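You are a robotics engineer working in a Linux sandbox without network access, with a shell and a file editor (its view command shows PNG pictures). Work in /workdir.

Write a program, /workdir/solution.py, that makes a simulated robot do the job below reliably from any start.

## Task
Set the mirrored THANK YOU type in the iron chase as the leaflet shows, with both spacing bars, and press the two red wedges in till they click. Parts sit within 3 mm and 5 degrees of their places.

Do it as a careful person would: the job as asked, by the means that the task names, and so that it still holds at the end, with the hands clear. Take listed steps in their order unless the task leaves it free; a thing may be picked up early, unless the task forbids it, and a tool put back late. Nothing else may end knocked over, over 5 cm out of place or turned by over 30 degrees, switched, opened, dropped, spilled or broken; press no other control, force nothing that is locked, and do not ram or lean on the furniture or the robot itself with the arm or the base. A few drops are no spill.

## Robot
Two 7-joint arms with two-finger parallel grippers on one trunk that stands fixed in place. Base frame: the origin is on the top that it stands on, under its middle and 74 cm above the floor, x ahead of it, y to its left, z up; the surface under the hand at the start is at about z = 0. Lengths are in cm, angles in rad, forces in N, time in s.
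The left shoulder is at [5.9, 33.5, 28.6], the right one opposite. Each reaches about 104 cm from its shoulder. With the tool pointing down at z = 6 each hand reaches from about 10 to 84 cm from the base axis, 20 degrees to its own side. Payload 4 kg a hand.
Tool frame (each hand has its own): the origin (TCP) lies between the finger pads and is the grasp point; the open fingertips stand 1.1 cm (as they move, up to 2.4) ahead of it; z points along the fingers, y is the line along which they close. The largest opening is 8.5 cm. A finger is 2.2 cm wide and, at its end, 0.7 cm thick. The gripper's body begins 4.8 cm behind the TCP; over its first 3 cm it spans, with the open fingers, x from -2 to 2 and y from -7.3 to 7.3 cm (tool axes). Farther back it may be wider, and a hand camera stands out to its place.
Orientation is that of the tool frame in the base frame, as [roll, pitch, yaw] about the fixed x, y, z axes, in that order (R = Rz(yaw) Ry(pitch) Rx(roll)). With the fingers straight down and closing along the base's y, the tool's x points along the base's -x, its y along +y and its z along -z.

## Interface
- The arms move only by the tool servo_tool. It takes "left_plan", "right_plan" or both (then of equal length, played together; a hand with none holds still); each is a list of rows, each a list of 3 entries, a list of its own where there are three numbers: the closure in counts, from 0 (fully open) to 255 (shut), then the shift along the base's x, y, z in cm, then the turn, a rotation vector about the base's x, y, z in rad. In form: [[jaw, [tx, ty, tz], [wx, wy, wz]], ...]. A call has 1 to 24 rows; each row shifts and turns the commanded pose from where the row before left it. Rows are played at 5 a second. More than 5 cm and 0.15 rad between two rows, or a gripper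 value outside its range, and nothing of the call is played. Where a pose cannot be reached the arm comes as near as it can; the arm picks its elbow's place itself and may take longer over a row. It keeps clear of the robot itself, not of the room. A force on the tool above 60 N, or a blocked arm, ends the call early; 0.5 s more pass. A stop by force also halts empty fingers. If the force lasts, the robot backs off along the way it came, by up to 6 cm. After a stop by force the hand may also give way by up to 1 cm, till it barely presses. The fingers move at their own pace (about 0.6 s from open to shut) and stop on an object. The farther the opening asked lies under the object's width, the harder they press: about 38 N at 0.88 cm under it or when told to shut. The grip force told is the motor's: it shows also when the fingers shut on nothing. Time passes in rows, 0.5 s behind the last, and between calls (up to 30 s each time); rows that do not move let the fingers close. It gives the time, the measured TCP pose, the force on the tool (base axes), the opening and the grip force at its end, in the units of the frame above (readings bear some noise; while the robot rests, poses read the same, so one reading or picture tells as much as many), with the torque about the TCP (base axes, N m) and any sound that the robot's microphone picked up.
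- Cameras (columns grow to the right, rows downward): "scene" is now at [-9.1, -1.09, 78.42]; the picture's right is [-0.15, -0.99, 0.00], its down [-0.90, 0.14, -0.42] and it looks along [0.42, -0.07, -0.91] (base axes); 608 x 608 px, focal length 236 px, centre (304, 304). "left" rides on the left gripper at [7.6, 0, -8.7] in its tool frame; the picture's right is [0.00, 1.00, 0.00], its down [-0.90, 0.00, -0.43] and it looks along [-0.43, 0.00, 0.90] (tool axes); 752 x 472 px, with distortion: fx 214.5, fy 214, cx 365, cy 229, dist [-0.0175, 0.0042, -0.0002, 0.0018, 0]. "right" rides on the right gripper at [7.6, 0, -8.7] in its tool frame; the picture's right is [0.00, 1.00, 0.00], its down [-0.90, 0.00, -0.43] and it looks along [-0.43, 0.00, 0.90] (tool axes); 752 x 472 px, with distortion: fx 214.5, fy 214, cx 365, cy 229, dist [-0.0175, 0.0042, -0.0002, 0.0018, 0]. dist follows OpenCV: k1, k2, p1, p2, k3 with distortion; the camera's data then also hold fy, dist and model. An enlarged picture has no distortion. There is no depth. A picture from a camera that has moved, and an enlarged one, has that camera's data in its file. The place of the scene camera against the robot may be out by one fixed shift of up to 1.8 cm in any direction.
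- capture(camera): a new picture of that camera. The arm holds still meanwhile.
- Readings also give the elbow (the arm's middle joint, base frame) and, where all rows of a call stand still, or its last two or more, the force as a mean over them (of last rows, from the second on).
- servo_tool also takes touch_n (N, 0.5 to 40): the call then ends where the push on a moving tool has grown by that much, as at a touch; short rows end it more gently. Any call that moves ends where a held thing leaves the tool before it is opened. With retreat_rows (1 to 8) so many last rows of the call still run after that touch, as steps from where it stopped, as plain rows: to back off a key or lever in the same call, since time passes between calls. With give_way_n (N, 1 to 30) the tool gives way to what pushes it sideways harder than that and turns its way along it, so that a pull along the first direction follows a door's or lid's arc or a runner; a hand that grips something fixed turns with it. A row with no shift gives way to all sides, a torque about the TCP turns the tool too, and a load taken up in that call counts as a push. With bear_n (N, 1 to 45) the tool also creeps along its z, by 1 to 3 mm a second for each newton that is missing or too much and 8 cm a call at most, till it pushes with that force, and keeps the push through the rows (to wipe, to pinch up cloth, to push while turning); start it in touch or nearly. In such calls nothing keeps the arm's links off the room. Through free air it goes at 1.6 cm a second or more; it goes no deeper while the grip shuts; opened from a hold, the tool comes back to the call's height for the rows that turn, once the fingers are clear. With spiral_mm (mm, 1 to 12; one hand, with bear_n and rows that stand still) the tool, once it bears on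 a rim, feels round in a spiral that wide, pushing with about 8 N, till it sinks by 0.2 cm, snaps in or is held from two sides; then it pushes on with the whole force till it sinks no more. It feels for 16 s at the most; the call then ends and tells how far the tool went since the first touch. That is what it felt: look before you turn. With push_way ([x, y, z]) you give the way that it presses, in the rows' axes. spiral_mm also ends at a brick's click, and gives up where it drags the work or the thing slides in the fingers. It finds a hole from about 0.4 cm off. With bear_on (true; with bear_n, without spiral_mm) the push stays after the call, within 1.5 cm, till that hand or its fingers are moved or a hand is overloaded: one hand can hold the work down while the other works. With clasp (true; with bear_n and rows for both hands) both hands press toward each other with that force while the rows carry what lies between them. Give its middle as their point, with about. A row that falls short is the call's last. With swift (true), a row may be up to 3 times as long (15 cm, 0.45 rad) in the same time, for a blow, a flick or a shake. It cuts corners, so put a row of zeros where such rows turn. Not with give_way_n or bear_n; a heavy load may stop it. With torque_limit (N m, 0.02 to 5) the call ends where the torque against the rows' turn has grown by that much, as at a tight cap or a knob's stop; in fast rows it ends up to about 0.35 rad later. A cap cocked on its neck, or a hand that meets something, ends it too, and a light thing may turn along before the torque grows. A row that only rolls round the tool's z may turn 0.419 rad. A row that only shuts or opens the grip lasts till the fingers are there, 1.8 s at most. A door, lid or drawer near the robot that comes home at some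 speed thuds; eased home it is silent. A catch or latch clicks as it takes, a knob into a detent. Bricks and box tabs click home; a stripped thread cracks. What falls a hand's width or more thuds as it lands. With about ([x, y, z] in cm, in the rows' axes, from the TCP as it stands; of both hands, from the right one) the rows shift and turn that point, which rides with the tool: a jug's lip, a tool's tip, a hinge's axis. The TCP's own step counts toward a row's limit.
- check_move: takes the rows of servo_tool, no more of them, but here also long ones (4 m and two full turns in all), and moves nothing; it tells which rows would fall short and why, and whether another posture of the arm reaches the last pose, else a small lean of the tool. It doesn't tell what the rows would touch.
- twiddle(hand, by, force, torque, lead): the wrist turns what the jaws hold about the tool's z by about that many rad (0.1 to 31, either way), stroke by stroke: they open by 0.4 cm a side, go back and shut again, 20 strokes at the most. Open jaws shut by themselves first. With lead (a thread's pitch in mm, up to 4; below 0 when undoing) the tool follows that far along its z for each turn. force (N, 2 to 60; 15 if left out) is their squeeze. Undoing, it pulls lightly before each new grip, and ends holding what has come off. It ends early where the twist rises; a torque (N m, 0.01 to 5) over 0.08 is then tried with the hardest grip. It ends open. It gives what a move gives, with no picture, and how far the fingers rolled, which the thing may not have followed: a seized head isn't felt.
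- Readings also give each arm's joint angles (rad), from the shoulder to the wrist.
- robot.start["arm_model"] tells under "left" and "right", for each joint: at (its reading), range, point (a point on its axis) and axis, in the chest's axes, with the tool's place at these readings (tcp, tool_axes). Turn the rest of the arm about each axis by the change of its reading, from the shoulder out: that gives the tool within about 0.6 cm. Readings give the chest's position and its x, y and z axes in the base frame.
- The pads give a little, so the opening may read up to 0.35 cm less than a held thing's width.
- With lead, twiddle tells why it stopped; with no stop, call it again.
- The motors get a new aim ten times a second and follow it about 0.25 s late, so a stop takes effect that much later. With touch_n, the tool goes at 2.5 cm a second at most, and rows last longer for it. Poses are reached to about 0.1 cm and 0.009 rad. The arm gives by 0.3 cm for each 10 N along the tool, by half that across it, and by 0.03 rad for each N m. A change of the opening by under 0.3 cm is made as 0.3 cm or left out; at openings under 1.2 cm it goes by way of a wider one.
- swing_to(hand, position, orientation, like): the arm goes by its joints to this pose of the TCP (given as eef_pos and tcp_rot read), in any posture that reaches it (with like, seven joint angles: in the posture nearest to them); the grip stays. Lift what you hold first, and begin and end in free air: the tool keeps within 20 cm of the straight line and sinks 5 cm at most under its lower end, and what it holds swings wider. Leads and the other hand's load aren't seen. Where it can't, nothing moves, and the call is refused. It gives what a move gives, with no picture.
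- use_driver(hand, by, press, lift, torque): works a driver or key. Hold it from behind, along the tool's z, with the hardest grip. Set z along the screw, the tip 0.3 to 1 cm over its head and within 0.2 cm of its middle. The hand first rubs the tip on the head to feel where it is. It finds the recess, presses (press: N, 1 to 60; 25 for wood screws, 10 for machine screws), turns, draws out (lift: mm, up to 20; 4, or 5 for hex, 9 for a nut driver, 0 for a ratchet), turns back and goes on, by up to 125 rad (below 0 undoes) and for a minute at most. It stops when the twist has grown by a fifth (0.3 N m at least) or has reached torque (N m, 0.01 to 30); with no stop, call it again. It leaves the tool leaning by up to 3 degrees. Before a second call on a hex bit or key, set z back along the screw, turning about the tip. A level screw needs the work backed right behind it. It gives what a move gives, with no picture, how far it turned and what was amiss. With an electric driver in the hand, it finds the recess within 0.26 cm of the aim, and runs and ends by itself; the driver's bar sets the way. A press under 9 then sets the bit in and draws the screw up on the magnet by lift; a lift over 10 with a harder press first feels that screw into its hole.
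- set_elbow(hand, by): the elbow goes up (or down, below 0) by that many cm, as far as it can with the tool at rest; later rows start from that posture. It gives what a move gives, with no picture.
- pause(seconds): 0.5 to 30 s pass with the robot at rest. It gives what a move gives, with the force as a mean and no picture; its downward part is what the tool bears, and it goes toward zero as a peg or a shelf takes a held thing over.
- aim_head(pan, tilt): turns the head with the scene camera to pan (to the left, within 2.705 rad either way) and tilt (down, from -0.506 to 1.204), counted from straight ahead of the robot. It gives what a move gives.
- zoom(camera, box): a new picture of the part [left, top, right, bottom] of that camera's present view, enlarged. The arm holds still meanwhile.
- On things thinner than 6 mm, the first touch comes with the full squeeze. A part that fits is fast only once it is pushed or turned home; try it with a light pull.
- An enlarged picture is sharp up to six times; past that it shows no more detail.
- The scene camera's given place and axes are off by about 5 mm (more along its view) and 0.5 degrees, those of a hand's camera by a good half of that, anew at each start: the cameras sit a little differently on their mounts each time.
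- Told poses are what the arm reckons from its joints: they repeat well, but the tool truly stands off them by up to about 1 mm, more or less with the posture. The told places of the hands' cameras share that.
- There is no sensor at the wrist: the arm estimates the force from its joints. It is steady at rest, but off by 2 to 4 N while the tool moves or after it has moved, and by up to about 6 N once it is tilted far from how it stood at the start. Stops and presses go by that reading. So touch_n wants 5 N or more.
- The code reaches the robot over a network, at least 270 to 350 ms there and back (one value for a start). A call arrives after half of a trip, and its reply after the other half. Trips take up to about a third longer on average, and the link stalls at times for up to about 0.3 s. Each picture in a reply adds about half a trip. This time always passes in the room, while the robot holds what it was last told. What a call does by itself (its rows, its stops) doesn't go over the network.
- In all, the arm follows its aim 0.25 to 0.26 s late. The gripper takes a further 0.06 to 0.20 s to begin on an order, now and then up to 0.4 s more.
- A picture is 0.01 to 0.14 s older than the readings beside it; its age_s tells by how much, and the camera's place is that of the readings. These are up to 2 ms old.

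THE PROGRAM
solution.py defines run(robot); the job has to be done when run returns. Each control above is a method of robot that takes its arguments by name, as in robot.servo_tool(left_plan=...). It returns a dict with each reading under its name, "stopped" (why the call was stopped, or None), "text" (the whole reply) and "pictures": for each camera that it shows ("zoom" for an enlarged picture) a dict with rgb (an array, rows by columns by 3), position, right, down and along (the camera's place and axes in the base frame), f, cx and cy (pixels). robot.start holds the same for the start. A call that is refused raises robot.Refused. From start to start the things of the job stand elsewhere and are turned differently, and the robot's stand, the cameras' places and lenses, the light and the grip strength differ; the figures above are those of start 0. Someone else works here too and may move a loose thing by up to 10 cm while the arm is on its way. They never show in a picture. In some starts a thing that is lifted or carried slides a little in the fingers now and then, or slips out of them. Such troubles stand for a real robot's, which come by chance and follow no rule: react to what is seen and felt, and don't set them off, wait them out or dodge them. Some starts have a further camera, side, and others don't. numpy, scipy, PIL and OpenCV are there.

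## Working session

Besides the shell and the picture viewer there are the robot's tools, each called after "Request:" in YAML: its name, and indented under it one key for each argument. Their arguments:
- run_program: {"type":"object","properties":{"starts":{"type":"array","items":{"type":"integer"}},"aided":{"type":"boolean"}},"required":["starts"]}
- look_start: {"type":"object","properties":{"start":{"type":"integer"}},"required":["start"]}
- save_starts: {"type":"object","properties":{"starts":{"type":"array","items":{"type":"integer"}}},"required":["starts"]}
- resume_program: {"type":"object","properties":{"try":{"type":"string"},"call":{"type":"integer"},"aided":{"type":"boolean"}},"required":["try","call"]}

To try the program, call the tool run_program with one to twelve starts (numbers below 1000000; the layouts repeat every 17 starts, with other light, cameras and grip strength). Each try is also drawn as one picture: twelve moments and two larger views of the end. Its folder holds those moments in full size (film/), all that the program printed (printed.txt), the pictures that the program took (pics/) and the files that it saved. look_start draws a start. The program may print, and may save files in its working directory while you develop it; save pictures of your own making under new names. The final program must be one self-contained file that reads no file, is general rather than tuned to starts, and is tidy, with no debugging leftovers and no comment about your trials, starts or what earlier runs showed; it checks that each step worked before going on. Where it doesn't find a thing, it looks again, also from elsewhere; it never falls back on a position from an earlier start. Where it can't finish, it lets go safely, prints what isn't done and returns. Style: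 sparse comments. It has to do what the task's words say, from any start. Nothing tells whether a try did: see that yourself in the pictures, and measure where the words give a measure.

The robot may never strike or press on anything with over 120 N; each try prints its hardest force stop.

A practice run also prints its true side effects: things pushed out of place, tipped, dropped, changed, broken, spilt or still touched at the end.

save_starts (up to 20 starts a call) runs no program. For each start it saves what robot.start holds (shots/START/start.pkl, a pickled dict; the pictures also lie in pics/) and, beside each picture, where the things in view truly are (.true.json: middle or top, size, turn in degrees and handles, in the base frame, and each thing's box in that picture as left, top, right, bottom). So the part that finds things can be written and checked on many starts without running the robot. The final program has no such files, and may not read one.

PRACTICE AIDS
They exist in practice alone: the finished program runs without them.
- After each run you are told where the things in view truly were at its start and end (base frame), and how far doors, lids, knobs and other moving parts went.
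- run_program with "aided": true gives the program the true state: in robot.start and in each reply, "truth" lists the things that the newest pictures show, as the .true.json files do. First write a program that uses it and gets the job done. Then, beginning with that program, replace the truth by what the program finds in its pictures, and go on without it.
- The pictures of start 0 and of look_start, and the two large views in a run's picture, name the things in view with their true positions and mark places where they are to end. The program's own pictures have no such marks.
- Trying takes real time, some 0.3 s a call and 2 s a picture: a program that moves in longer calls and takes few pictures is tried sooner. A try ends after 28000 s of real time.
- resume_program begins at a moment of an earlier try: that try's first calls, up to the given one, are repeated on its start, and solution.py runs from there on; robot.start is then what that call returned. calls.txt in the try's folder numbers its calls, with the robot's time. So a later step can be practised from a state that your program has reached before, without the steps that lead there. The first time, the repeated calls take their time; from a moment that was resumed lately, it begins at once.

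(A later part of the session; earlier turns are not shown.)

```bash
cd /workdir; cat src/a_base.py src/b_shapes.py src/c_vision.py
```

```text
"""Set the mirrored THANK YOU type in the iron chase and lock it with the two wedges.

Lengths are in cm and angles in rad. Poses are 4 x 4 matrices.
"""
import contextlib
import copy
import functools
import itertools
import math
import re

import cv2
import numpy as np
from numpy.lib.stride_tricks import sliding_window_view
from scipy.ndimage import gaussian_filter1d
from scipy.optimize import least_squares
from scipy.spatial import ConvexHull
from scipy.spatial.transform import Rotation

UP = np.array([0.0, 0.0, 1.0])


# ---------------------------------------------------------------- geometry

def turn(vector):
    return cv2.Rodrigues(np.array(vector, float))[0]


def rotvec(matrix):
    return Rotation.from_matrix(matrix).as_rotvec()


def pose(place=(0, 0, 0), axes=None, yaw=0.0):
    result = np.eye(4)
    result[:3, :3] = turn(UP * yaw) if axes is None else axes
    result[:3, 3] = place
    return result


def offset(six):
    return pose(six[:3], turn(six[3:6]))


def shifted(frame, by):
    return pose(frame[:3, 3] + by, frame[:3, :3])


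def inverse(frame):
    return pose(-frame[:3, :3].T @ frame[:3, 3], frame[:3, :3].T)


def carry(frame, points):
    return np.asarray(points, float) @ frame[:3, :3].T + frame[:3, 3]


def heading(frame):
    return math.atan2(frame[1, 0], frame[0, 0])


def slant(frame):
    return math.acos(min(1.0, abs(frame[2, 2])))


def twist(first, second):
    return float(np.linalg.norm(rotvec(first[:3, :3] @ second[:3, :3].T)))


def wrap(angle):
    return (angle + math.pi) % math.tau - math.pi


def gap(first, second):
    return float(np.linalg.norm(first[:2, 3] - second[:2, 3]))


def on_level(point, eye, z):
    """Where the sight line through a point meets a level."""
    return eye + (point - eye) * (z - eye[2]) / (point[..., 2:] - eye[2])


def rectangle(width, depth):
    return np.array([[-1, -1], [1, -1], [1, 1], [-1, 1]]) * [width / 2, depth / 2]


def box(xs, ys, zs):
    return np.array(list(itertools.product(xs, ys, zs)), float)


def lifted(points, z):
    points = np.asarray(points, float)
    return np.concatenate([points, np.full(points.shape[:-1] + (1,), z)], -1)


# ---------------------------------------------------------------- the things

# Each kind of edge has a tone (a mix of log colours) that rises toward its inside.
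WARM, GLYPH, IRON, CREASE = range(4)
TONES = np.float32([[1, -0.5, -0.5], [-1.4, 0.5, 0.5], [1, -3, 1], [0.34, 0.33, 0.33]])
EDGE_FLOOR = np.float32([0.015, 0.025, 0.03, 0.02])
EDGE_WEIGHT = np.float32([1.0, 1.0, 1.0, 0.4])
MOUNT_SLACK = np.array([0.1, 0.1, 0.1, 0.002, 0.002, 0.002])
ON_TABLE = np.array([1, 1, 1e-3, 1e-4, 1e-4, 0.2])
ROUGH = np.array([1, 1, 0.5, 0.015, 0.015, 0.2])
ASKEW = np.array([1, 1, 1, 0.3, 0.3, 0.3])

FLOOR, RIM = 0.8, 1.8
INNER_X, HEAD_Y, TONGUE_Y, NOTCH_Y = 6.53, 6.29, -5.48, -6.28
NOTCH_X = (1.97, 5.03)
BLOCK_DEPTH, SHOULDER, TYPE_HIGH = 3.4, 2.05, 2.3


def dotted(a, b, spacing, trim):
    """Points along an edge, and its direction at each."""
    length = np.linalg.norm(b - a)
    count = max(1, round((length - 2 * trim) / spacing))
    along = trim + (np.arange(count) + 0.5) / count * (length - 2 * trim)
    ways = np.tile((b - a) / length, (count, 1))
    return a + along[:, None] * ways, ways


class Prism:
    """Upright walls over closed outlines that have their material on the left."""

    def __init__(self, outlines, low, high, kind, spacing, walls=True, trim=0.06):
        self.outlines = [np.array(o, float) for o in outlines]
        self.low, self.high, self.kind, self.walls = low, high, kind, walls
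        runs = [dotted(a, b, spacing, trim) for o in self.outlines for a, b in zip(o, np.roll(o, -1, 0))]
        self.points, self.ways = (np.concatenate(part) for part in zip(*runs))
        self.cover = np.zeros((360, 360), np.uint8)
        cv2.fillPoly(self.cover, [np.int32(o * 20 + 180.5) for o in self.outlines], 1)
        self.cover = cv2.erode(self.cover, np.ones((3, 3), np.uint8))

    def hides(self, points, eye):
        share = (self.high - points[:, 2:]) / (eye[2] - points[:, 2:])
        index = np.clip((points[:, :2] + share * (eye - points)[:, :2]) * 20 + 180.5, 0, 359).astype(int)
        return (share[:, 0] > 1e-6) & (self.cover[index[:, 1], index[:, 0]] > 0)

    def edges(self, eye):
        sight = eye[:2] - self.points
        facing = (sight[:, 0] * self.ways[:, 1] - sight[:, 1] * self.ways[:, 0]) / (eye[2] - self.high)
        points = lifted(self.points, self.high)
        points[facing > 0, 2] = self.low
        ways, kinds = lifted(self.ways, 0), np.full(len(points), self.kind)
        crease = (facing * (self.high - self.low) > 0.25) & self.walls
        return (np.r_[points, lifted(self.points[crease], self.high)], np.r_[ways, ways[crease]],
                np.r_[kinds, np.full(crease.sum(), CREASE)])


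class Facets:
    """The convex body round some corners."""

    def __init__(self, corners):
        self.corners, self.high, self.kind = corners, corners[:, 2].max(), WARM
        self.planes = np.unique(ConvexHull(corners).equations.round(6), axis=0)
        on_plane = np.abs(lifted(corners, 1) @ self.planes.T) < 1e-4
        runs = []
        for i, j in itertools.combinations(range(len(self.planes)), 2):
            ends = corners[on_plane[:, i] & on_plane[:, j]]
            if len(ends) == 2:
                way = np.cross(self.planes[i, :3], self.planes[j, :3])
                points, ways = dotted(*ends[np.argsort(ends @ way)], 0.12, 0.06)
                runs.append((points, ways, np.tile([i, j], (len(points), 1))))
        self.points, self.ways, self.faces = (np.concatenate(part) for part in zip(*runs))

    def hides(self, points, _):
        return np.zeros(len(points), bool)

    def edges(self, eye):
        left, right = (self.planes @ lifted(eye, 1) / np.linalg.norm(eye))[self.faces].T
        outline = left * right < 0
        keep = outline | (np.minimum(left, right) > 0.15)
        return self.points[keep], (self.ways * np.sign(left)[:, None])[keep], np.where(outline, WARM, CREASE)[keep]


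class Shape:
    def __init__(self, name, size, prisms, symmetry=1, least_seen=0.6):
        self.name, self.size, self.prisms = name, np.array(size), prisms
        self.symmetry, self.least_seen = symmetry, least_seen
        self.height, self.neighbours, self.upright = size[2], [], self
        self.radius = math.hypot(size[0], size[1]) / 2
        self.corners = box((-size[0] / 2, size[0] / 2), (-size[1] / 2, size[1] / 2), (0, size[2]))

    def edges(self, eye):
        points, ways, kinds = (np.concatenate(part) for part in zip(*(p.edges(eye) for p in self.prisms)))
        keep = ~np.any([p.hides(points, eye) for p in self.prisms], 0)
        for other, into in self.neighbours:
            keep &= ~other.covers(carry(into, points), carry(into, eye))
        return points[keep], ways[keep], kinds[keep]

    def covers(self, points, eye):
        """Which points lie against this shape or behind it."""
        if self.prisms[0].kind == IRON:
            return self.prisms[0].hides(points, eye)
        body = self.size * [0.5, 0.5, 0] + [0.12, 0.12, self.prisms[0].high + 0.05]
        limits = (np.array([body * [-1, -1, 0] - UP, body])[:, None] - points) / (eye - points + 1e-9)
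        behind = np.maximum(limits.min(0).max(1), 0) < limits.max(0).min(1)
        return behind | self.prisms[-1].hides(points, eye)

    def among(self, frame, others):
        """This shape at a pose where other (shape, pose) pairs hide some of its edges."""
        nested = copy.copy(self)
        nested.neighbours = [(other, inverse(place) @ frame) for other, place in others]
        return nested

    def hull(self, margin=0.0):
        return self.corners + margin * np.sign(self.corners) * [1, 1, 0]

    def tumbled(self):
        """What this part looks like on a side, an end or its face. Rolls about x bring it up."""
        body, (width, depth, height) = self.prisms[0], self.size
        if isinstance(body, Facets):
            side = turn([-math.pi / 2, 0, 0])
            stances = [faceted(self.name, body.corners @ axes.T, symmetry)
                       for axes, symmetry in ((side, 1), (side @ turn(UP * math.pi / 2), 1), (side @ side, 2))]
        else:
            sizes = [(width, body.high, depth), (depth, body.high, width), (depth, width, height)]
            stances = [Shape(self.name, size, [Prism([rectangle(*size[:2])], 0, size[2], WARM, 0.16)], 2)
                       for size in (sizes if width < 4 else sizes[:1])]
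        for stance in stances:
            stance.upright = self
        return stances


def faceted(name, corners, symmetry):
    size = np.ptp(corners, axis=0)
    return Shape(name, size, [Facets(corners - corners.min(0) - size * [0.5, 0.5, 0])], symmetry)


def chase_shape():
    near, far = NOTCH_X
    side = [(INNER_X, HEAD_Y), (INNER_X, TONGUE_Y), (far, TONGUE_Y), (far, NOTCH_Y), (near, NOTCH_Y), (near, TONGUE_Y)]
    opening = side + [(-x, y) for x, y in side[::-1]]
    iron = Prism([rectangle(16.0, 15.4), opening], FLOOR, RIM, IRON, 0.25, trim=0.15)
    return Shape("chase", (16.8, 16.2, RIM), [iron], least_seen=0.25)


def mirrored(half):
    return half + [(-x, y) for x, y in half[::-1] if x]


def spun(half):
    return half + [(-x, -y) for x, y in half]


def bowl(x, y, radius):
    return [(x - radius * (1 - math.sin(a)), y + radius * (1 - math.cos(a))) for a in np.linspace(0, math.pi / 2, 5)]


def ring(x, y, radius):
    lower = bowl(x, -y, radius)
    return mirrored(lower + [(u, -v) for u, v in lower[::-1]])


def block_shape(name, width, *outlines, symmetry=1):
    body = Prism([rectangle(width, BLOCK_DEPTH)], 0, SHOULDER, WARM, 0.16)
    face = Prism(outlines, SHOULDER, TYPE_HIGH, GLYPH, 0.14, walls=False)
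    return Shape(name, (width, BLOCK_DEPTH, TYPE_HIGH), [body, face], symmetry)


CHASE = chase_shape()
BLOCKS = {shape.name: shape for shape in (
    block_shape("T", 2.36, mirrored([(0.3, -1.5), (0.3, 0.9), (1.01, 0.9), (1.01, 1.5)])),
    block_shape("H", 2.61, mirrored([(0.53, -0.3), (0.53, -1.5), (1.13, -1.5), (1.13, 1.5), (0.53, 1.5), (0.53, 0.3)]),
                symmetry=2),
    block_shape("A", 2.81, mirrored([(0.48, -0.96), (0.63, -1.5), (1.24, -1.5), (0.41, 1.5)]),
                [(0, 0.73), (0.33, -0.45), (-0.33, -0.45)]),
    block_shape("N", 2.69, spun([(0.57, 0.38), (0.57, -1.5), (1.17, -1.5), (1.17, 1.5), (0.55, 1.5)]), symmetry=2),
    block_shape("K", 2.46, [(1.07, -1.5), (1.07, 1.5), (0.47, 1.5), (0.47, 0.27), (-0.44, 1.5), (-1.1, 1.5),
                            (-0.3, 0.28), (-1.1, -1.5), (-0.47, -1.5), (0.11, -0.3), (0.47, -0.79), (0.47, -1.5)]),
    block_shape("star", 2.5, [(r * math.sin(a), r * math.cos(a) - 0.1) for r, a in
                              zip(itertools.cycle((1.13, 0.48)), -np.arange(10) * math.pi / 5)]),
    block_shape("Y", 2.76, mirrored([(0.3, -1.5), (0.3, -0.2), (1.25, 1.5), (0.59, 1.5), (0, 0.5)])),
    block_shape("O", 2.63, ring(1.15, 1.5, 0.84), ring(0.55, 0.9, 0.24)[::-1], symmetry=2),
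    block_shape("U", 2.44, mirrored(bowl(1.05, -1.5, 0.84) + [(1.05, 1.5), (0.45, 1.5)]
                                    + bowl(0.45, -0.9, 0.24)[::-1])),
    block_shape("heart", 2.6, mirrored([(0, -1.12), (0.2, -0.81), (0.94, 0), (1.08, 0.42), (0.94, 0.85),
                                        (0.57, 1.05), (0.22, 0.95), (0, 0.69)])),
)}
BAR = Shape("bar", (12.93, 1.6, 1.3), [Prism([rectangle(12.93, 1.6)], 0, 1.3, WARM, 0.2)], 2)
WEDGE = faceted("wedge", np.r_[box((-1.5, 1.5), (-1.2, 1.2), (0.9, 2.2)), box((-1.4, 1.4), (-1.0, 1.0), (0,))], 2)


# ---------------------------------------------------------------- pictures

TABLE_TINT = np.float32([0.865, 1.0, 0.8])


class Picture:
    def __init__(self, data, gains=np.float32([1, 1, 1])):
        rgb, self.full = data["rgb"] * gains, 255 * np.minimum(gains, 1)
        self.rgb = np.where(data["rgb"] > 250, np.maximum(rgb, rgb[..., 1:2] * TABLE_TINT), rgb)
        axes = Rotation.from_matrix(np.stack([data[k] for k in ("right", "down", "along")], 1))
        self.camera = self.told = pose(data["position"], axes.as_matrix())
        self.focal = data["f"]
        self.centre = np.array([data["cx"], data["cy"]]) - 0.5
        self.size = np.array(self.rgb.shape[1::-1])
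        self.hidden = np.zeros(self.rgb.shape[:2], np.uint8)

    @property
    def eye(self):
        return self.camera[:3, 3]

    def project(self, points, camera=None):
        local = carry(inverse(self.camera if camera is None else camera), points)
        return local[..., :2] / np.maximum(local[..., 2:], 1e-3) * self.focal + self.centre

    def scale(self, point):
        return self.focal / np.linalg.norm(point - self.eye)

    def sample(self, pixels, image=None):
        pixels = np.clip(pixels, -9, 9999).astype(np.float32)
        return cv2.remap(self.rgb if image is None else image, pixels, None, cv2.INTER_LINEAR,
                         borderMode=cv2.BORDER_REPLICATE)

    def hide(self, solids):
        cover = np.zeros_like(self.hidden)
        for corners in solids:
            pixels = np.clip(self.project(corners), -3e4, 3e4).astype(np.int32)
            cv2.fillConvexPoly(cover, cv2.convexHull(pixels), 1)
        self.hidden = self.hidden | cv2.dilate(cover, np.ones((5, 5), np.uint8))

    def shows(self, pixels, border=4):
        inside = np.all((pixels >= border) & (pixels < self.size - border), -1)
        index = np.clip(pixels, 0, self.size - 1).astype(int)
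        return inside & (self.hidden[index[..., 1], index[..., 0]] == 0)

    def holds(self, points):
        pixels = self.project(points)
        return bool(np.all((pixels >= 0) & (pixels < self.size)))

    def plan_view(self, plane, half, cell):
        """Resample the square round a plane's origin as seen from straight above it."""
        steps = np.arange(-half, half + 1) * cell
        pixels = self.project(carry(plane, lifted(np.stack(np.meshgrid(steps, steps), -1), 0)))
        blur = 0.4 * cell * self.scale(plane[:3, 3])
        source = cv2.GaussianBlur(self.rgb, (0, 0), blur) if blur > 0.6 else self.rgb
        return self.sample(pixels, source), pixels


def tones(rgb):
    return np.log(rgb + 12) @ TONES.T


def coarse_match(picture, shapes, guess, reach, swing, cell=0.1):
    """Slide and turn each shape's outline over the picture. Gives (score, shape, pose), best first."""
    level = shapes[0].height
    plane = guess @ pose((0, 0, level))
    slide = int(math.ceil(reach / cell))
    half = slide + int((max(s.radius for s in shapes) + 2.5) / cell)
    view, pixels = picture.plan_view(plane, half, cell)
    seen = picture.shows(pixels)
    tone = cv2.GaussianBlur(tones(view), (0, 0), 0.8)
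    slope = np.stack([cv2.Sobel(tone, -1, 1, 0), cv2.Sobel(tone, -1, 0, 1)], -1) / 8
    slope /= np.linalg.norm(slope, axis=-1, keepdims=True) + EDGE_FLOOR[:, None]
    angles = np.arange(24) * math.tau / 24
    fit = np.einsum("yxkd,db->kbyx", slope, np.float32([np.cos(angles), np.sin(angles)]))
    fit[CREASE] = np.abs(fit[CREASE])
    fit = np.where(seen, np.maximum(fit, 0) ** 2, np.float32(0.2)).astype(np.float32)
    windows = sliding_window_view(fit, (2 * slide + 1,) * 2, (2, 3))
    eye = carry(inverse(guess), picture.eye)
    found = []
    for shape in shapes:
        span = min(swing, math.pi / shape.symmetry)
        count = 2 * int(math.ceil(span * shape.radius / (1.6 * cell))) + 1
        best = (-1.0, shape, guess)
        for yaw in np.linspace(-span, span, count):
            frame = pose(yaw=yaw)
            points, tangents, kinds = shape.edges(carry(inverse(frame), eye))
            if len(points) < 8:
                continue
            keep = np.linspace(0, len(points) - 1, min(len(points), 110)).astype(int)
            ends = carry(frame, [points[keep], points[keep] + 0.01 * tangents[keep]])
            flat = eye[:2] + (ends[..., :2] - eye[:2]) * (eye[2] - level) / (eye[2] - ends[..., 2:])
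            way = flat[1] - flat[0]
            bins = np.rint(np.arctan2(way[:, 0], -way[:, 1]) * 24 / math.tau).astype(int) % 24
            at = np.clip(np.rint(flat[0] / cell).astype(int) + half - slide, 0, 2 * (half - slide))
            score = np.tensordot(EDGE_WEIGHT[kinds[keep]], windows[kinds[keep], bins, at[:, 1], at[:, 0]], 1)
            score /= EDGE_WEIGHT[kinds[keep]].sum()
            row, column = np.unravel_index(score.argmax(), score.shape)
            if score[row, column] > best[0]:
                place = ((column - slide) * cell, (row - slide) * cell, 0)
                best = (float(score[row, column]), shape, guess @ pose(place, yaw=yaw))
        found.append(best)
    return sorted(found, key=lambda item: -item[0])


def trace_edges(picture, shape, frame, reach):
    """Look for each model edge point along its normal in the picture."""
    points, tangents, kinds = shape.edges(carry(inverse(frame), picture.eye))
    pixels = picture.project(carry(frame, points))
    keep = picture.shows(pixels)
    if keep.sum() < 8:
        return None
    points, tangents, kinds, pixels = points[keep], tangents[keep], kinds[keep], pixels[keep]
    way = picture.project(carry(frame, points + 0.01 * tangents)) - pixels
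    way /= np.linalg.norm(way, axis=1, keepdims=True) + 1e-9
    inward = way[:, ::-1] * [1, -1]
    steps = np.arange(-int(2 * reach) - 6, int(2 * reach) + 7) / 2
    lines = pixels[:, None] + steps[:, None] * inward[:, None]
    spread = np.clip(0.03 * picture.scale(frame[:3, 3]), 0.5, 2.5)
    profile = np.mean([picture.sample(lines + k * spread * way[:, None]) for k in (-1, -0.5, 0, 0.5, 1)], 0)
    strength = np.linalg.norm(gaussian_filter1d(profile, 1.6, 1, order=1), axis=2)
    strength /= np.sqrt(profile.mean((1, 2))[:, None] + 10)
    rise = gaussian_filter1d(tones(profile), 3.0, 1, order=1)[np.arange(len(kinds)), :, kinds]
    gate = np.where(kinds[:, None] == CREASE, 1, np.clip(rise / 0.008, 0, 1))
    peak = (strength >= np.roll(strength, 1, 1)) & (strength > np.roll(strength, -1, 1))
    merit = np.sqrt(strength) * gate * peak * np.exp(-0.5 * (steps / reach) ** 2) * (np.abs(steps) <= reach)
    best, rows = np.clip(merit.argmax(1), 1, len(steps) - 2), np.arange(len(kinds))
    before, top, after = (strength[rows, best + k] for k in (-1, 0, 1))
    shift = steps[best] + 0.25 * (before - after) / np.minimum(before - 2 * top + after, -1e-6)
    hit = (merit[rows, best] > 0) & (top * gate[rows, best] > 0.07)
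    washed_out = (profile / picture.full)[..., :2].min((1, 2)) > 0.92
    return dict(points=points[hit], pixels=(pixels + shift[:, None] * inward)[hit], normals=inward[hit],
                kinds=kinds[hit], tried=kinds[hit | ~washed_out])


def edge_errors(picture, frame, edges, camera=None):
    return np.sum((picture.project(carry(frame, edges["points"]), camera) - edges["pixels"]) * edges["normals"], 1)


class Sighting:
    def __init__(self, shape, frame, support, picture, edges):
        self.shape, self.pose, self.support, self.picture, self.edges = shape, frame, support, picture, edges


def fine_fit(picture, shape, guess, slack, start=None, first=0.16):
    """Fit a pose to the picture's edges; slack is how far it may stray from the guess, in six axes."""
    scale = picture.scale(guess[:3, 3])
    change = np.zeros(6)
    if start is not None:
        lead = inverse(guess) @ start
        change = np.r_[lead[:3, 3], rotvec(lead[:3, :3])]
    for reach in (first, 0.6 * first, 0.06, 0.04):
        reach = max(reach * scale, 1.6)
        edges = trace_edges(picture, shape, guess @ offset(change), reach)
        if edges is None or len(edges["points"]) < 8:
            return Sighting(shape, guess, 0.0, picture, None)
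        for _ in range(4):
            errors = edge_errors(picture, guess @ offset(change), edges)
            slopes = np.stack([edge_errors(picture, guess @ offset(change + 1e-4 * e), edges) - errors
                               for e in np.eye(6)], 1) / 1e-4
            weights = EDGE_WEIGHT[edges["kinds"]] / (1 + (errors / (0.3 * reach)) ** 2) / max(1, 0.3 * reach) ** 2
            stiffness = 1 / np.square(slack)
            change -= np.linalg.solve(slopes.T * weights @ slopes + np.diag(stiffness),
                                      slopes.T @ (weights * errors) + stiffness * change)
    frame = guess @ offset(change)
    close = np.abs(edge_errors(picture, frame, edges)) < max(0.9, 0.022 * scale)
    support = EDGE_WEIGHT[edges["kinds"][close]].sum() / EDGE_WEIGHT[edges["tried"]].sum()
    total = len(shape.edges(carry(inverse(frame), picture.eye))[0])
    support *= min(1.0, len(edges["tried"]) / (shape.least_seen * max(total, 1)))
    return Sighting(shape, frame, float(support), picture, edges)


def fit_mount(sightings, mount):
    """Find how a hand camera sits on its mount from several sightings of one thing at rest."""
    first = sightings[0].pose
    rest = pose([*first[:2, 3], 0], yaw=heading(first))

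    def errors(x):
        frame = rest @ offset([x[6], x[7], x[8], 0, 0, x[9]])
        parts = [edge_errors(s.picture, frame, s.edges, s.picture.told @ offset(x[:6])) for s in sightings]
        soft = np.concatenate(parts)
        soft = np.sign(soft) * np.sqrt(np.log1p(soft ** 2) + 0.01 * np.abs(soft))
        return np.r_[soft, x[:6] / MOUNT_SLACK, x[8] / 0.005]

    x = least_squares(errors, np.r_[mount, np.zeros(4)], x_scale=np.r_[MOUNT_SLACK, 0.1, 0.1, 0.1, 0.01]).x
    return x[:6], rest @ offset([x[6], x[7], x[8], 0, 0, x[9]])


def locate(picture, shape, guess, reach, swing=0.12, slack=ON_TABLE, first=0.16):
    """Find a shape within some reach of where it is expected, trying other heights and leans if need be."""
    cell = 0.1 if shape.radius < 4 else 0.15
    leads = [sign * slack[k] * np.eye(6)[k] for k in (2, 3, 4) if slack[k] > 0.1 for sign in (-1, 1)]
    best = fine_fit(picture, shape, guess, slack, None, 0.1)
    for lead in [np.zeros(6)] + leads:
        if best.support >= 0.85:
            break
        start = coarse_match(picture, [shape], guess @ offset(lead), reach, swing, cell)[0][2]
        fit = fine_fit(picture, shape, guess, slack, start, first)
        if fit.support > best.support + 0.06:
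            best = fit
    return best


def colours(sighting, points):
    return sighting.picture.sample(sighting.picture.project(carry(sighting.pose, points))[None])[0]


def has_its_colour(sighting):
    shape = sighting.shape
    grid = np.linspace(-0.4, 0.4, 7)
    top = colours(sighting, box(grid, grid, (1,)) * shape.size)
    redness = np.median(np.log(top + 12) @ [1, -1.5, 0.5])
    low, high = {BAR: (0.08, 0.55), WEDGE: (0.12, 9)}.get(shape.upright, (-9, 0.5))
    return low < redness < high and (shape is shape.upright or np.percentile(tones(top)[:, WARM], 10) > 0.08)


def identify(picture, place, reach=1.5, slack=ON_TABLE):
    """The part that stands near a place, as far as the picture tells."""
    guess = pose(place)
    options = (coarse_match(picture, list(BLOCKS.values()), guess, reach, math.pi)[:3]
               + coarse_match(picture, [WEDGE] + WEDGE.tumbled, guess, reach, math.pi)
               + coarse_match(picture, [BAR], guess, 6.5, math.pi, 0.2))
    fits = [fine_fit(picture, shape, frame, slack, first=0.25 if shape is BAR else 0.16)
            for score, shape, frame in options if score > 0.3]
    log("    id", place[:2], [(o[1].name, round(o[0], 2)) for o in options], [(s.shape.name, round(s.support, 2)) for s in fits], level=2)  #DBG
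    return max(filter(has_its_colour, fits), key=lambda s: s.support, default=None)


def warm_spots(picture, place, reach, known):
    """Where there is something of wood or red near a place, apart from the known (shape, pose) pairs."""
    picture = copy.copy(picture)
    picture.hide([carry(frame, shape.corners) for shape, frame in known])
    plane, half = pose([*place[:2], 2.5]), int(reach / 0.25)
    view, pixels = picture.plan_view(plane, half, 0.25)
    warm = cv2.GaussianBlur(np.clip(4 * tones(view)[..., WARM] - 0.5, 0, 1) * picture.shows(pixels), (0, 0), 4)
    tops = (warm >= cv2.dilate(warm, np.ones((13, 13), np.uint8))) & (warm > 0.15)
    return carry(plane, lifted(np.argwhere(tops)[:, ::-1] - half, 0) * 0.25)


def find_fallen(picture, shape, place, levels):
    """A part near a place that may lean, or stand or lie at one of some levels."""
    reach, cell = (6.5, 0.2) if shape is BAR else (2.0, 0.12)
    stances = [shape] + shape.tumbled
    leaning = stances if shape is WEDGE else [shape]
    leans = [pose(axes=turn(angle * np.array([math.cos(way), math.sin(way), 0])))
             for angle, count in ((0, 1), (0.35, 6), (0.7, 12)) for way in np.arange(count) * math.tau / count]
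    guesses = [pose([*place[:2], shape.height + 0.9]) @ lean @ pose(-UP * shape.height) for lean in leans]
    options = sorted((o for g in guesses for o in coarse_match(picture, leaning, g, reach, math.pi, cell)),
                     key=lambda option: -option[0])
    fits = [fine_fit(picture, body, fine_fit(picture, body, frame, ASKEW, first=0.25).pose, ASKEW)
            for score, body, frame in options[:8 * len(leaning)] if score > 0.3]
    for body, level in itertools.product(stances, levels):
        guess = pose([*on_level(place, picture.eye, level + body.height)[:2], level])
        fits.append(fine_fit(picture, body, coarse_match(picture, [body], guess, reach, math.pi, cell)[0][2], ON_TABLE))
    log("    fallen", place[:2], [(stances.index(s.shape), ps(s.pose), round(s.support, 2)) for s in sorted(fits, key=lambda s: -s.support)[:4]], level=2)  #DBG
    highest = 1.7 * max(levels) + 0.7
    fits = [s for s in fits if has_its_colour(s) and -0.5 < carry(s.pose, s.shape.corners)[:, 2].min() < highest]
    return max(fits, key=lambda s: s.support - 0.2 * slant(s.pose), default=None)


def chase_fits(picture, place, shape=CHASE, reach=3.0):
    """The chase near a place, in each of its four like headings."""
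    score, _, frame = coarse_match(picture, [shape], pose(place), reach, math.pi, 0.25)[0]
    log("    chase?", place[:2], score, level=2)  #DBG
    return [locate(picture, shape, frame @ pose(yaw=k * math.pi / 2), 0.8, 0.03, ROUGH, 0.3)
            for k in range(4) if score > 0.3]
```

```bash
cd /workdir; cat src/d_table.py src/e_arm.py
```

```text
# ---------------------------------------------------------------- the table

CELL = 0.5
CORNER = np.array([-15.0, -80.0])
POSTS = np.array([[6, 33, 7.0], [6, -33, 7.0], [0, 0, 4.6]])  # the arms' bases and the head's pole: x, y, berth
CELLS = lifted(np.stack(np.meshgrid(np.arange(200), np.arange(400), indexing="ij"), -1) * CELL + CORNER, 0)


def disc(radius):
    steps = np.arange(-int(radius / CELL), int(radius / CELL) + 1) * CELL
    return (np.hypot(*np.meshgrid(steps, steps)) <= radius).astype(np.uint8)


def grown(mask, radius):
    return cv2.dilate(mask.astype(np.uint8), disc(radius)) > 0


def shrunk(mask, radius):
    return ~grown(~mask, radius)


def spread(values, kernel):
    return cv2.filter2D(values.astype(np.float32), -1, kernel.astype(np.float32) / kernel.sum())


def ring_kernel(inner, outer):
    hole = disc(inner)
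    return disc(outer) - np.pad(hole, (len(disc(outer)) - len(hole)) // 2)


def peaks(response, least, apart):
    tops = (response >= cv2.dilate(response, disc(apart))) & (response > least)
    found = []
    for point in CELLS[tops][np.argsort(-response[tops])]:
        if all(np.linalg.norm(point - other) > apart for other in found):
            found.append(point)
    return found


def footprint(points):
    mask = np.zeros(CELLS.shape[:2], np.uint8)
    index = np.int32(np.rint((points[:, :2] - CORNER) / CELL))
    return cv2.fillConvexPoly(mask, cv2.convexHull(index[:, ::-1].copy()), 1) > 0


def joined(mask, seeds):
    """The patches of a mask that reach the seeds, or its largest patch."""
    count, labels = cv2.connectedComponents(shrunk(mask, 0.5).astype(np.uint8), connectivity=4)
    votes = np.bincount(labels[seeds] if seeds.any() else labels.ravel(), minlength=count)
    votes[0] = 0
    return mask & grown((votes >= (20 if seeds.any() else max(votes.max(), 1)))[labels], 0.75)


def greenness(rgb):
    return np.log(rgb + 12) @ [-0.7, 1, -0.3]


def white_balance(picture):
    """Gains that give the table, the greenest large thing in view, its proper tint."""
    pixels = picture.project(CELLS[30:120])
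    colour = picture.sample(pixels, cv2.GaussianBlur(picture.rgb, (0, 0), 0.8))
    colour = colour[picture.shows(pixels) & (colour.max(-1) < 245) & (colour[..., 1] > 50)] + 4
    if len(colour) < 500:
        return np.ones(3, np.float32)
    band = colour[np.argsort(greenness(colour))[int(0.7 * len(colour)):int(0.9 * len(colour))]]
    return TABLE_TINT * np.median(band[:, 1:2] / band, 0)


class TableView:
    """A picture laid out on the table's plane and sorted into green top, glare and the rest."""

    def __init__(self, picture, known):
        pixels = picture.project(CELLS)
        colour = picture.sample(pixels, cv2.GaussianBlur(picture.rgb, (0, 0), 0.8))
        self.eye, self.seen = picture.eye, picture.shows(pixels)
        self.light = np.log(colour[..., 1] + 12)
        green, filled = greenness(colour), colour / picture.full
        self.glare = self.seen & (filled.min(-1) > 0.8) & (filled[..., 1] > 0.97)
        known = known & self.seen & ~self.glare
        sample = green[known]
        level = np.clip(np.median(sample) - 0.075, -0.05, 0.07) if len(sample) > 200 else 0.06
        self.plain = self.seen & (green > level) & (filled[..., 0] < 0.965)
        # Where a warm camera cuts off even the table's red, blue alone has to tell.
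        cut = self.seen & (filled[..., 0] >= 0.965) & (colour[..., 1] * TABLE_TINT[0] > 0.9 * picture.full[0])
        if (cut & known).sum() > 200:
            blue = np.log(colour[..., 2] + 12) - self.light
            self.plain |= cut & (np.abs(blue - np.median(blue[cut & known])) < 0.05)

    def on_top(self, points, z):
        steep = [p for p in points if np.linalg.norm(p[:2] - self.eye[:2]) < 1.4 * self.eye[2]]
        return [on_level(p, self.eye, z) * [1, 1, 0] for p in steep]

    def spots(self, free, least):
        """Places where something small stands on the table."""
        around = ring_kernel(3.0, 5.0)
        taken = self.seen & ~self.plain & ~self.glare
        response = spread(taken, disc(1.25)) - spread(taken, around)
        response *= (spread(free, around) > 0.25) & shrunk(self.seen, 2.0) & footprint(np.r_[CELLS[free], [UP]])
        return self.on_top(peaks(response, least, 2.6), 1.1)

    def frames(self, free):
        """Places with a light patch inside a dark ring."""
        dark = cv2.erode(self.light.astype(np.float32), disc(0.75))
        response = spread(dark, disc(4.5)) - spread(dark, ring_kernel(6.5, 8.0))
        response *= (spread(free, ring_kernel(11.0, 14.0)) > 0.4) & (spread(self.seen, disc(8.5)) > 0.9)
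        return self.on_top(peaks(response, 0.2, 6.0)[:3], 1.5)


class Table:
    def __init__(self):
        self.top = np.zeros(CELLS.shape[:2], bool)
        self.free, self.ground = self.top, None

    @property
    def wall(self):
        """The y of the table's left edge, where a wall may rise."""
        return CELLS[shrunk(self.free, 1.0)][:, 1].max(initial=0) + 1.0

    def add_overview(self, picture):
        view = TableView(picture, self.top)
        self.top = self.top | joined(view.plain | grown(shrunk(view.glare, 5.0), 5.0), self.top)
        self.mark_free(shrunk(self.top, 2.5))

    def add(self, picture):
        view = TableView(picture, self.free)
        self.mark_free(joined(view.plain | (view.glare & shrunk(self.top, 0.5)), self.free))
        return view

    def mark_free(self, mask):
        self.free, self.ground = self.free | mask, None

    def mark_taken(self, mask):
        self.free, self.ground = self.free & ~mask, None

    def heights(self, things):
        """How high the hand has to stay over each cell. Wide unknown things count as tall."""
        if self.ground is None:
            taken = grown(shrunk(~self.free & (CELLS[..., 0] > 0), 0.75), 1.0)
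            wide = grown(shrunk(taken, 4.5), 6.0) & grown(taken, 1.5)
            depth = cv2.distanceTransform(wide.astype(np.uint8), cv2.DIST_L2, 3) * CELL
            self.ground = np.maximum(7.5 * taken, wide * np.minimum(6 + 4 * depth, 29))
            self.ground[CELLS[..., 1] > self.wall - 1.5] = 99
        heights = self.ground.copy()
        for corners in things:
            cells = grown(footprint(corners), 0.5)
            heights[cells] = np.maximum(heights[cells], corners[:, 2].max() + 0.3)
        return heights


def intrusion(heights, points):
    """How deep points reach into the things on the table and the robot's own posts."""
    index = np.clip(np.rint((points[..., :2] - CORNER) / CELL).astype(int), 0, np.array(heights.shape) - 1)
    crowding = (POSTS[:, 2] - np.linalg.norm(points[..., None, :2] - POSTS[:, :2], axis=-1)).max(-1)
    crowding = np.maximum(crowding * (points[..., 2] < 42), 0).max(-1)
    depth = np.clip(heights[index[..., 0], index[..., 1]] - points[..., 2], 0, 10).sum(-1)
    return depth + 8 * crowding ** 2 + 3 * crowding


# ---------------------------------------------------------------- the arms

POINT_DOWN = np.diag([1.0, -1.0, -1.0])
OPEN, MOST_ROWS = 8.52, 24
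NEAREST, FARTHEST = 25.6, 71.8
LEAST_LEAN, LEFT_SWIVEL = 0.22, -0.42


class Trouble(Exception):
    """A step did not work out."""


class Blocked(Trouble):
    """A move was not begun."""


class Lost(Trouble):
    """A thing is nowhere to be seen."""


def tool_pose(place, yaw, tilt=0.0):
    return pose(place, turn(UP * yaw) @ POINT_DOWN @ turn([0, tilt, 0]))


def raised(frame, by):
    return shifted(frame, UP * by)


def tip_reach(opening):
    """How far the fingertips stand ahead of the TCP; they swing on an arc."""
    return math.sqrt(5.7 ** 2 - (opening / 2 - 0.55) ** 2) - 3.26


def fingertips(opening):
    half = opening / 2
    return box((-1.1, 1.1), (-half - 0.75, -half, half, half + 0.75), (tip_reach(opening),))


def hand_points(opening):
    """Points on the hull of the fingers, the camera and the wrist, in the tool frame."""
    half = opening / 2
    wrist = [(4.8 * math.cos(a), 4.8 * math.sin(a), z) for a in np.arange(6) * math.tau / 6 for z in (-11, -21, -31)]
    return np.r_[fingertips(opening), box((-1.1, 1.1), (-half - 1.8, half + 1.8), (tip_reach(opening) - 2.5,)),
                 box((-2, 2), np.array([-1, 1]) * max(half + 3.2, 6.0), (-5.0,)),
                 box((6.5, 9.5), (-3, 0, 3), (-7.5,)), wrist]


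def finger_solids(opening):
    """Convex pieces of the gripper that hide things from its camera, in the tool frame."""
    half, tip = opening / 2, tip_reach(opening)
    solids = [box((-3.8, 3.8), (-3.8, 3.8), (-6.0, -9.0))]
    for side in (-1, 1):
        solids.append(box((-1.2, 1.2), (side * (half - 0.04), side * (half + 0.9)), (tip + 0.1, tip - 3.8)))
        solids.append(box((-0.9, 0.9), (side * half, side * (half + 1.6)), (tip - 1.5, tip - 3.8)))
        solids.append(np.r_[box((-2, 2), (side * half, side * (half + 3.2)), (tip - 3.6,)),
                            box((-2, 2), (0, side * 7.3), (-7.5,))])
    return solids


def between(first, second, share):
    spin = rotvec(second[:3, :3] @ first[:3, :3].T)
    return pose(first[:3, 3] + share * (second[:3, 3] - first[:3, 3]), turn(share * spin) @ first[:3, :3])


def thinned(poses):
    """As many of the poses as fit into one call."""
    return [poses[i] for i in np.unique(np.linspace(len(poses) - 1, 0, MOST_ROWS).round().astype(int))]


class Link:
    def __init__(self, robot):
        self.robot, self.reading, self.clicks = robot, dict(robot.start), 0
        self.gains = {camera: white_balance(Picture(data)) for camera, data in robot.start["pictures"].items()}

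    def ask(self, control, **arguments):
        try:
            return getattr(self.robot, control)(**arguments)
        except self.robot.Refused as refusal:
            raise Trouble(str(refusal)) from None

    def call(self, control, **arguments):
        self.reading.update(self.ask(control, **arguments))
        self.clicks += bool(re.search(r"heard:.*(snap|click)", self.reading["text"]))
        return self.reading["stopped"]

    def zoom(self, camera, region):
        return Picture(self.ask("zoom", camera=camera, box=list(region))["pictures"]["zoom"], self.gains[camera])

    def overview(self):
        return Picture(self.ask("capture", camera="scene")["pictures"]["scene"], self.gains["scene"])


class Arm:
    def __init__(self, link, side):
        self.link, self.side = link, side
        model = link.robot.start["arm_model"][side]
        points = np.array(model["point"] + [model["tcp"]]) + link.reading["chest position"]
        self.shoulder = np.array([*points[0, :2], points[1, 2]])
        self.upper, self.fore, self.hand = (np.linalg.norm(points[i + 2] - points[i]) for i in (1, 3, 5))
        self.mirror = -np.sign(model["axis"][0][2])
        self.lens = Picture(link.robot.start["pictures"][side])
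        self.camera = inverse(self.pose) @ self.lens.told
        self.mount, self.calibrated = np.zeros(6), False
        self.aim, self.opening = self.pose, OPEN
        self.load = None

    @property
    def pose(self):
        reading = self.link.reading
        return pose(reading[self.side + "_eef_pos"],
                    Rotation.from_euler("xyz", reading[self.side + "_tcp_rot"]).as_matrix())

    @property
    def miss(self):
        return np.linalg.norm(self.pose[:3, 3] - self.aim[:3, 3])

    @property
    def width(self):
        return self.link.reading[self.side + "_grip_width"]

    @property
    def angles(self):
        return np.array(self.link.reading[self.side + "_joint angles"])

    def wrist(self, tool):
        return tool[:3, 3] - self.hand * tool[:3, 2] - self.shoulder

    def bearing(self, point):
        return math.atan2(point[1] - self.shoulder[1], point[0] - self.shoulder[0])

    def polar(self, radius, bearing, z):
        return lifted(self.shoulder[:2] + radius * np.array([math.cos(bearing), math.sin(bearing)]), z)

    def posture(self, tool):
        """The joint angles for a pose with the elbow straight up."""
        wrist = self.wrist(tool)
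        azimuth = math.atan2(wrist[1], wrist[0])
        bend = math.acos((wrist @ wrist - self.upper ** 2 - self.fore ** 2) / (2 * self.upper * self.fore))
        lean = (math.atan2(math.hypot(*wrist[:2]), wrist[2])
                - math.atan2(self.fore * math.sin(bend), self.upper + self.fore * math.cos(bend)))
        rest = (turn(UP * azimuth) @ turn([0, lean + bend, 0])).T @ tool[:3, :3]
        roll, spin = math.atan2(rest[1, 2], rest[0, 2]), math.atan2(-rest[2, 1], rest[2, 0])
        return [-self.mirror * azimuth, lean, 0, bend, -self.mirror * roll, math.acos(np.clip(rest[2, 2], -1, 1)),
                self.mirror * spin]

    def can_reach(self, tool):
        if not NEAREST <= np.linalg.norm(self.wrist(tool)) <= FARTHEST:
            return False
        azimuth, lean, _, _, roll, pitch, spin = self.posture(tool)
        return abs(azimuth) < 2.0 and lean > 0.12 and abs(roll) < 1.3 and pitch < 1.9 and abs(spin) < 2.7

    def room(self, wrist):
        """Below 1 where the wrist crowds the shoulder or the upper arm stands so upright that it may flip."""
        folded = (NEAREST + 0.5) ** 2 - wrist[2] ** 2
        upright = self.fore ** 2 - (self.upper * math.cos(LEAST_LEAN) - wrist[2]) ** 2
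        return math.hypot(*wrist[:2]) / max(math.sqrt(max(folded, 0)),
                                            self.upper * math.sin(LEAST_LEAN) + math.sqrt(max(upright, 0)))

    def eased(self, tool):
        """The pose moved toward or away from the shoulder's axis till the arm has neither to crowd nor to strain."""
        wrist = self.wrist(tool)
        most = math.sqrt(max((FARTHEST - 0.5) ** 2 - wrist[2] ** 2, 1)) / math.hypot(*wrist[:2])
        return shifted(tool, wrist * [1, 1, 0] * (min(max(1.0, 1 / self.room(wrist)), most) - 1))

    def elbow(self):
        """How far the elbow stands left of and above the line from shoulder to wrist, and how level that line is."""
        wrist = self.wrist(self.pose)
        axis = wrist / np.linalg.norm(wrist)
        level = math.hypot(*axis[:2])
        side = np.cross(UP, axis) / level
        elbow = np.array(self.link.reading[self.side + "_elbow"]) - self.shoulder
        return elbow @ side, elbow @ np.cross(axis, side), level

    def mind_elbow(self):
        """Keep the left elbow leaning away from the wall beside it, and the right one up."""
        across, over, level = self.elbow()
        by = 0.0
        if self.side == "left" and across < 0:
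            if abs(math.atan2(across, over) - LEFT_SWIVEL) > 0.14:
                by = level * (math.hypot(across, over) * math.cos(LEFT_SWIVEL) - over)
        elif abs(across) > 8:
            by = 30.0
        if abs(by) >= 0.5:
            with contextlib.suppress(Trouble):
                self.link.call("set_elbow", hand=self.side, by=round(by, 1))
            log("   elbow", round(across, 1), "by", round(by, 1), self.link.reading[self.side + "_elbow"], self.angles, level=2)  #DBG

    def tuck_elbow(self):
        """Turn the hand till the elbow has come over to the right."""
        for _ in range(3):
            if self.elbow()[0] > -2:
                self.sweep(np.array(self.route([self.aim @ pose(yaw=-0.8)])))

    def unflip(self):
        """Get out of the posture in which the shoulder is bent backward."""
        if self.angles[1] < 0:
            with contextlib.suppress(Trouble):
                self.link.call("swing_to", hand=self.side, position=self.aim[:3, 3].tolist(),
                               orientation=Rotation.from_matrix(self.aim[:3, :3]).as_euler("xyz").tolist(),
                               like=self.posture(self.aim))
            self.aim = self.pose
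            log("  unflip", self.angles)  #DBG

    def coordinates(self, tool):
        wrist = self.wrist(tool)
        azimuth = math.atan2(wrist[1], wrist[0])
        axis = np.cross(-UP, tool[:3, 2])
        tilt = axis * math.acos(np.clip(-tool[2, 2], -1, 1)) / (np.linalg.norm(axis) + 1e-12)
        spin = wrap(heading(turn(-tilt) @ tool[:3, :3]) - azimuth)
        here = np.allclose(tool[:3, :3], self.aim[:3, :3]) and gap(tool, self.aim) < 1
        if here and abs(spin) > 2.2 and spin * self.mirror * self.angles[6] > 0:
            spin -= math.copysign(math.tau, spin)
        return np.array([*wrist[:2], tool[2, 3], *tilt[:2], spin])

    def path(self, start, goal, step):
        """Poses along a straight way that bends round the shoulder and keeps the last joint off its stops."""
        first, last = self.coordinates(start), self.coordinates(goal)
        rooms = [min(1.0, self.room(self.wrist(t))) for t in (start, goal)]

        def at(share):
            x, y, z, *tilt, spin = first + share * (last - first)
            axes = turn([*tilt, 0]) @ turn(UP * (math.atan2(y, x) + spin)) @ POINT_DOWN
            rise = z - self.hand * axes[2, 2] - self.shoulder[2]
            swell = max(1.0, np.interp(share, (0, 1), rooms) / self.room((x, y, rise)))
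            return pose(self.shoulder + [x * swell, y * swell, rise] + self.hand * axes[:, 2], axes)

        shares = np.linspace(0, 1, 17)
        fine = np.array([at(s) for s in shares])
        shifts = np.linalg.norm(np.diff(fine[:, :3, 3], axis=0), axis=1)
        turns = np.linalg.norm(np.diff(fine[:, :3, :3], axis=0), axis=(1, 2)) / math.sqrt(2)
        cost = np.r_[0, np.cumsum(np.maximum(shifts / step, turns / 0.125) + 1e-9)]
        count = math.ceil(cost[-1])
        weights = np.r_[0.4, np.ones(count), 0.4] if count > 1 else np.ones(1)
        return [at(s) for s in np.interp(np.cumsum(weights) / weights.sum() * cost[-1], cost, shares)]

    def route(self, goals, step=4.0):
        poses = [self.aim]
        for goal in goals:
            poses += self.path(poses[-1], goal, step)
        return poses[1:]

    def rows(self, poses):
        """Rounded steps through the poses, and the poses that they add up to."""
        jaw = int(round(np.interp(self.opening, (0, 2.92, 3.52, 5.24, OPEN), (255, 167, 150, 100, 0))))
        rows, track = [], [self.aim]
        for goal in poses:
            last = track[-1]
            shift = np.round(goal[:3, 3] - last[:3, 3], 2)
            spin = np.round(rotvec(goal[:3, :3] @ last[:3, :3].T), 3)
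            rows.append([jaw, shift.tolist(), spin.tolist()])
            track.append(pose(last[:3, 3] + shift, turn(spin) @ last[:3, :3]))
        return rows, track

    def play(self, poses, **options):
        """Run through the poses. Gives why the arm stopped early, or None."""
        for part in np.array_split(np.array(poses), math.ceil(len(poses) / MOST_ROWS)):
            rows, track = self.rows(part)
            stopped = self.link.call("servo_tool", **{self.side + "_plan": rows}, **options)
            self.aim = track[-1]
            if stopped:
                log("   stop:", stopped[:110], self.link.reading[self.side + "_force"])  #DBG
                line = [between(a, b, s) for a, b in zip(track, track[1:]) for s in np.linspace(0, 1, 21)]
                now = self.pose
                self.aim = min(line, key=lambda p: np.linalg.norm((p - now) * [10, 10, 10, 1]))
                if self.miss > 0.4:
                    self.aim = now
                return stopped
        return None

    def move(self, *goals, step=4.0):
        self.follow(self.route(goals, step))

    def follow(self, poses):
        """Move through free air."""
        stopped = self.play(poses)
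        if not stopped and self.miss > 0.1:
            self.link.call("pause", seconds=0.5)  # a stretched arm is slow to settle
        log("   miss", 10 * (self.pose[:3, 3] - self.aim[:3, 3]), self.angles, level=2 if self.miss < 0.15 else 1)  #DBG
        if stopped or self.miss > 0.6:
            self.aim = self.pose
            raise Trouble(stopped or "the arm fell short")
        self.aim = between(self.aim, self.pose, 0.25)

    def sweep(self, poses):
        """Follow a long way in stages, as the elbow drifts while the hand turns."""
        turned = np.cumsum(np.linalg.norm(np.diff(poses[:, :3, :3], axis=0), axis=(1, 2))) / math.sqrt(2)
        for stage in np.split(poses, np.flatnonzero(np.diff(turned // 0.8)) + 1):
            self.follow(stage)
            self.mind_elbow()

    def feel(self, *goals, step=0.5, force=7.0):
        """Move till something is touched. Gives whether it was."""
        return bool(self.play(thinned(self.route(goals, step)), touch_n=force))

    def grip(self, opening):
        self.opening = min(max(opening, 0), OPEN)
        self.play([self.aim])

    def clear_of_robot(self, poses):
        try:
            reply = self.link.ask("check_move", **{self.side + "_plan": self.rows(thinned(poses))[0]})
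        except Trouble:
            return False
        if "fall short" in reply["text"]: log("   check:", reply["text"][:200])  #DBG
        return "fall short" not in reply["text"]

    def look_at(self, points=None):
        """An undistorted picture, enlarged as far as it still holds the given points."""
        size = self.lens.size
        low, high = np.zeros(2), size
        if points is not None:
            pixels = np.clip(self.lens.project(points, self.pose @ self.camera @ offset(self.mount)), 0, size)
            low, high = pixels.min(0), pixels.max(0)
        half = size / 2 * np.clip(np.max((high - low) / size), 1 / 6, 1)
        middle = np.clip((low + high) / 2, half, size - half)
        region = [int(round(v)) for v in (*(middle - half), *(middle + half))]
        picture = self.link.zoom(self.side, region)
        picture.told = self.pose @ self.camera
        picture.camera = picture.told @ offset(self.mount)
        picture.hide([carry(self.pose, s) for s in finger_solids(self.width)])
        return picture
```

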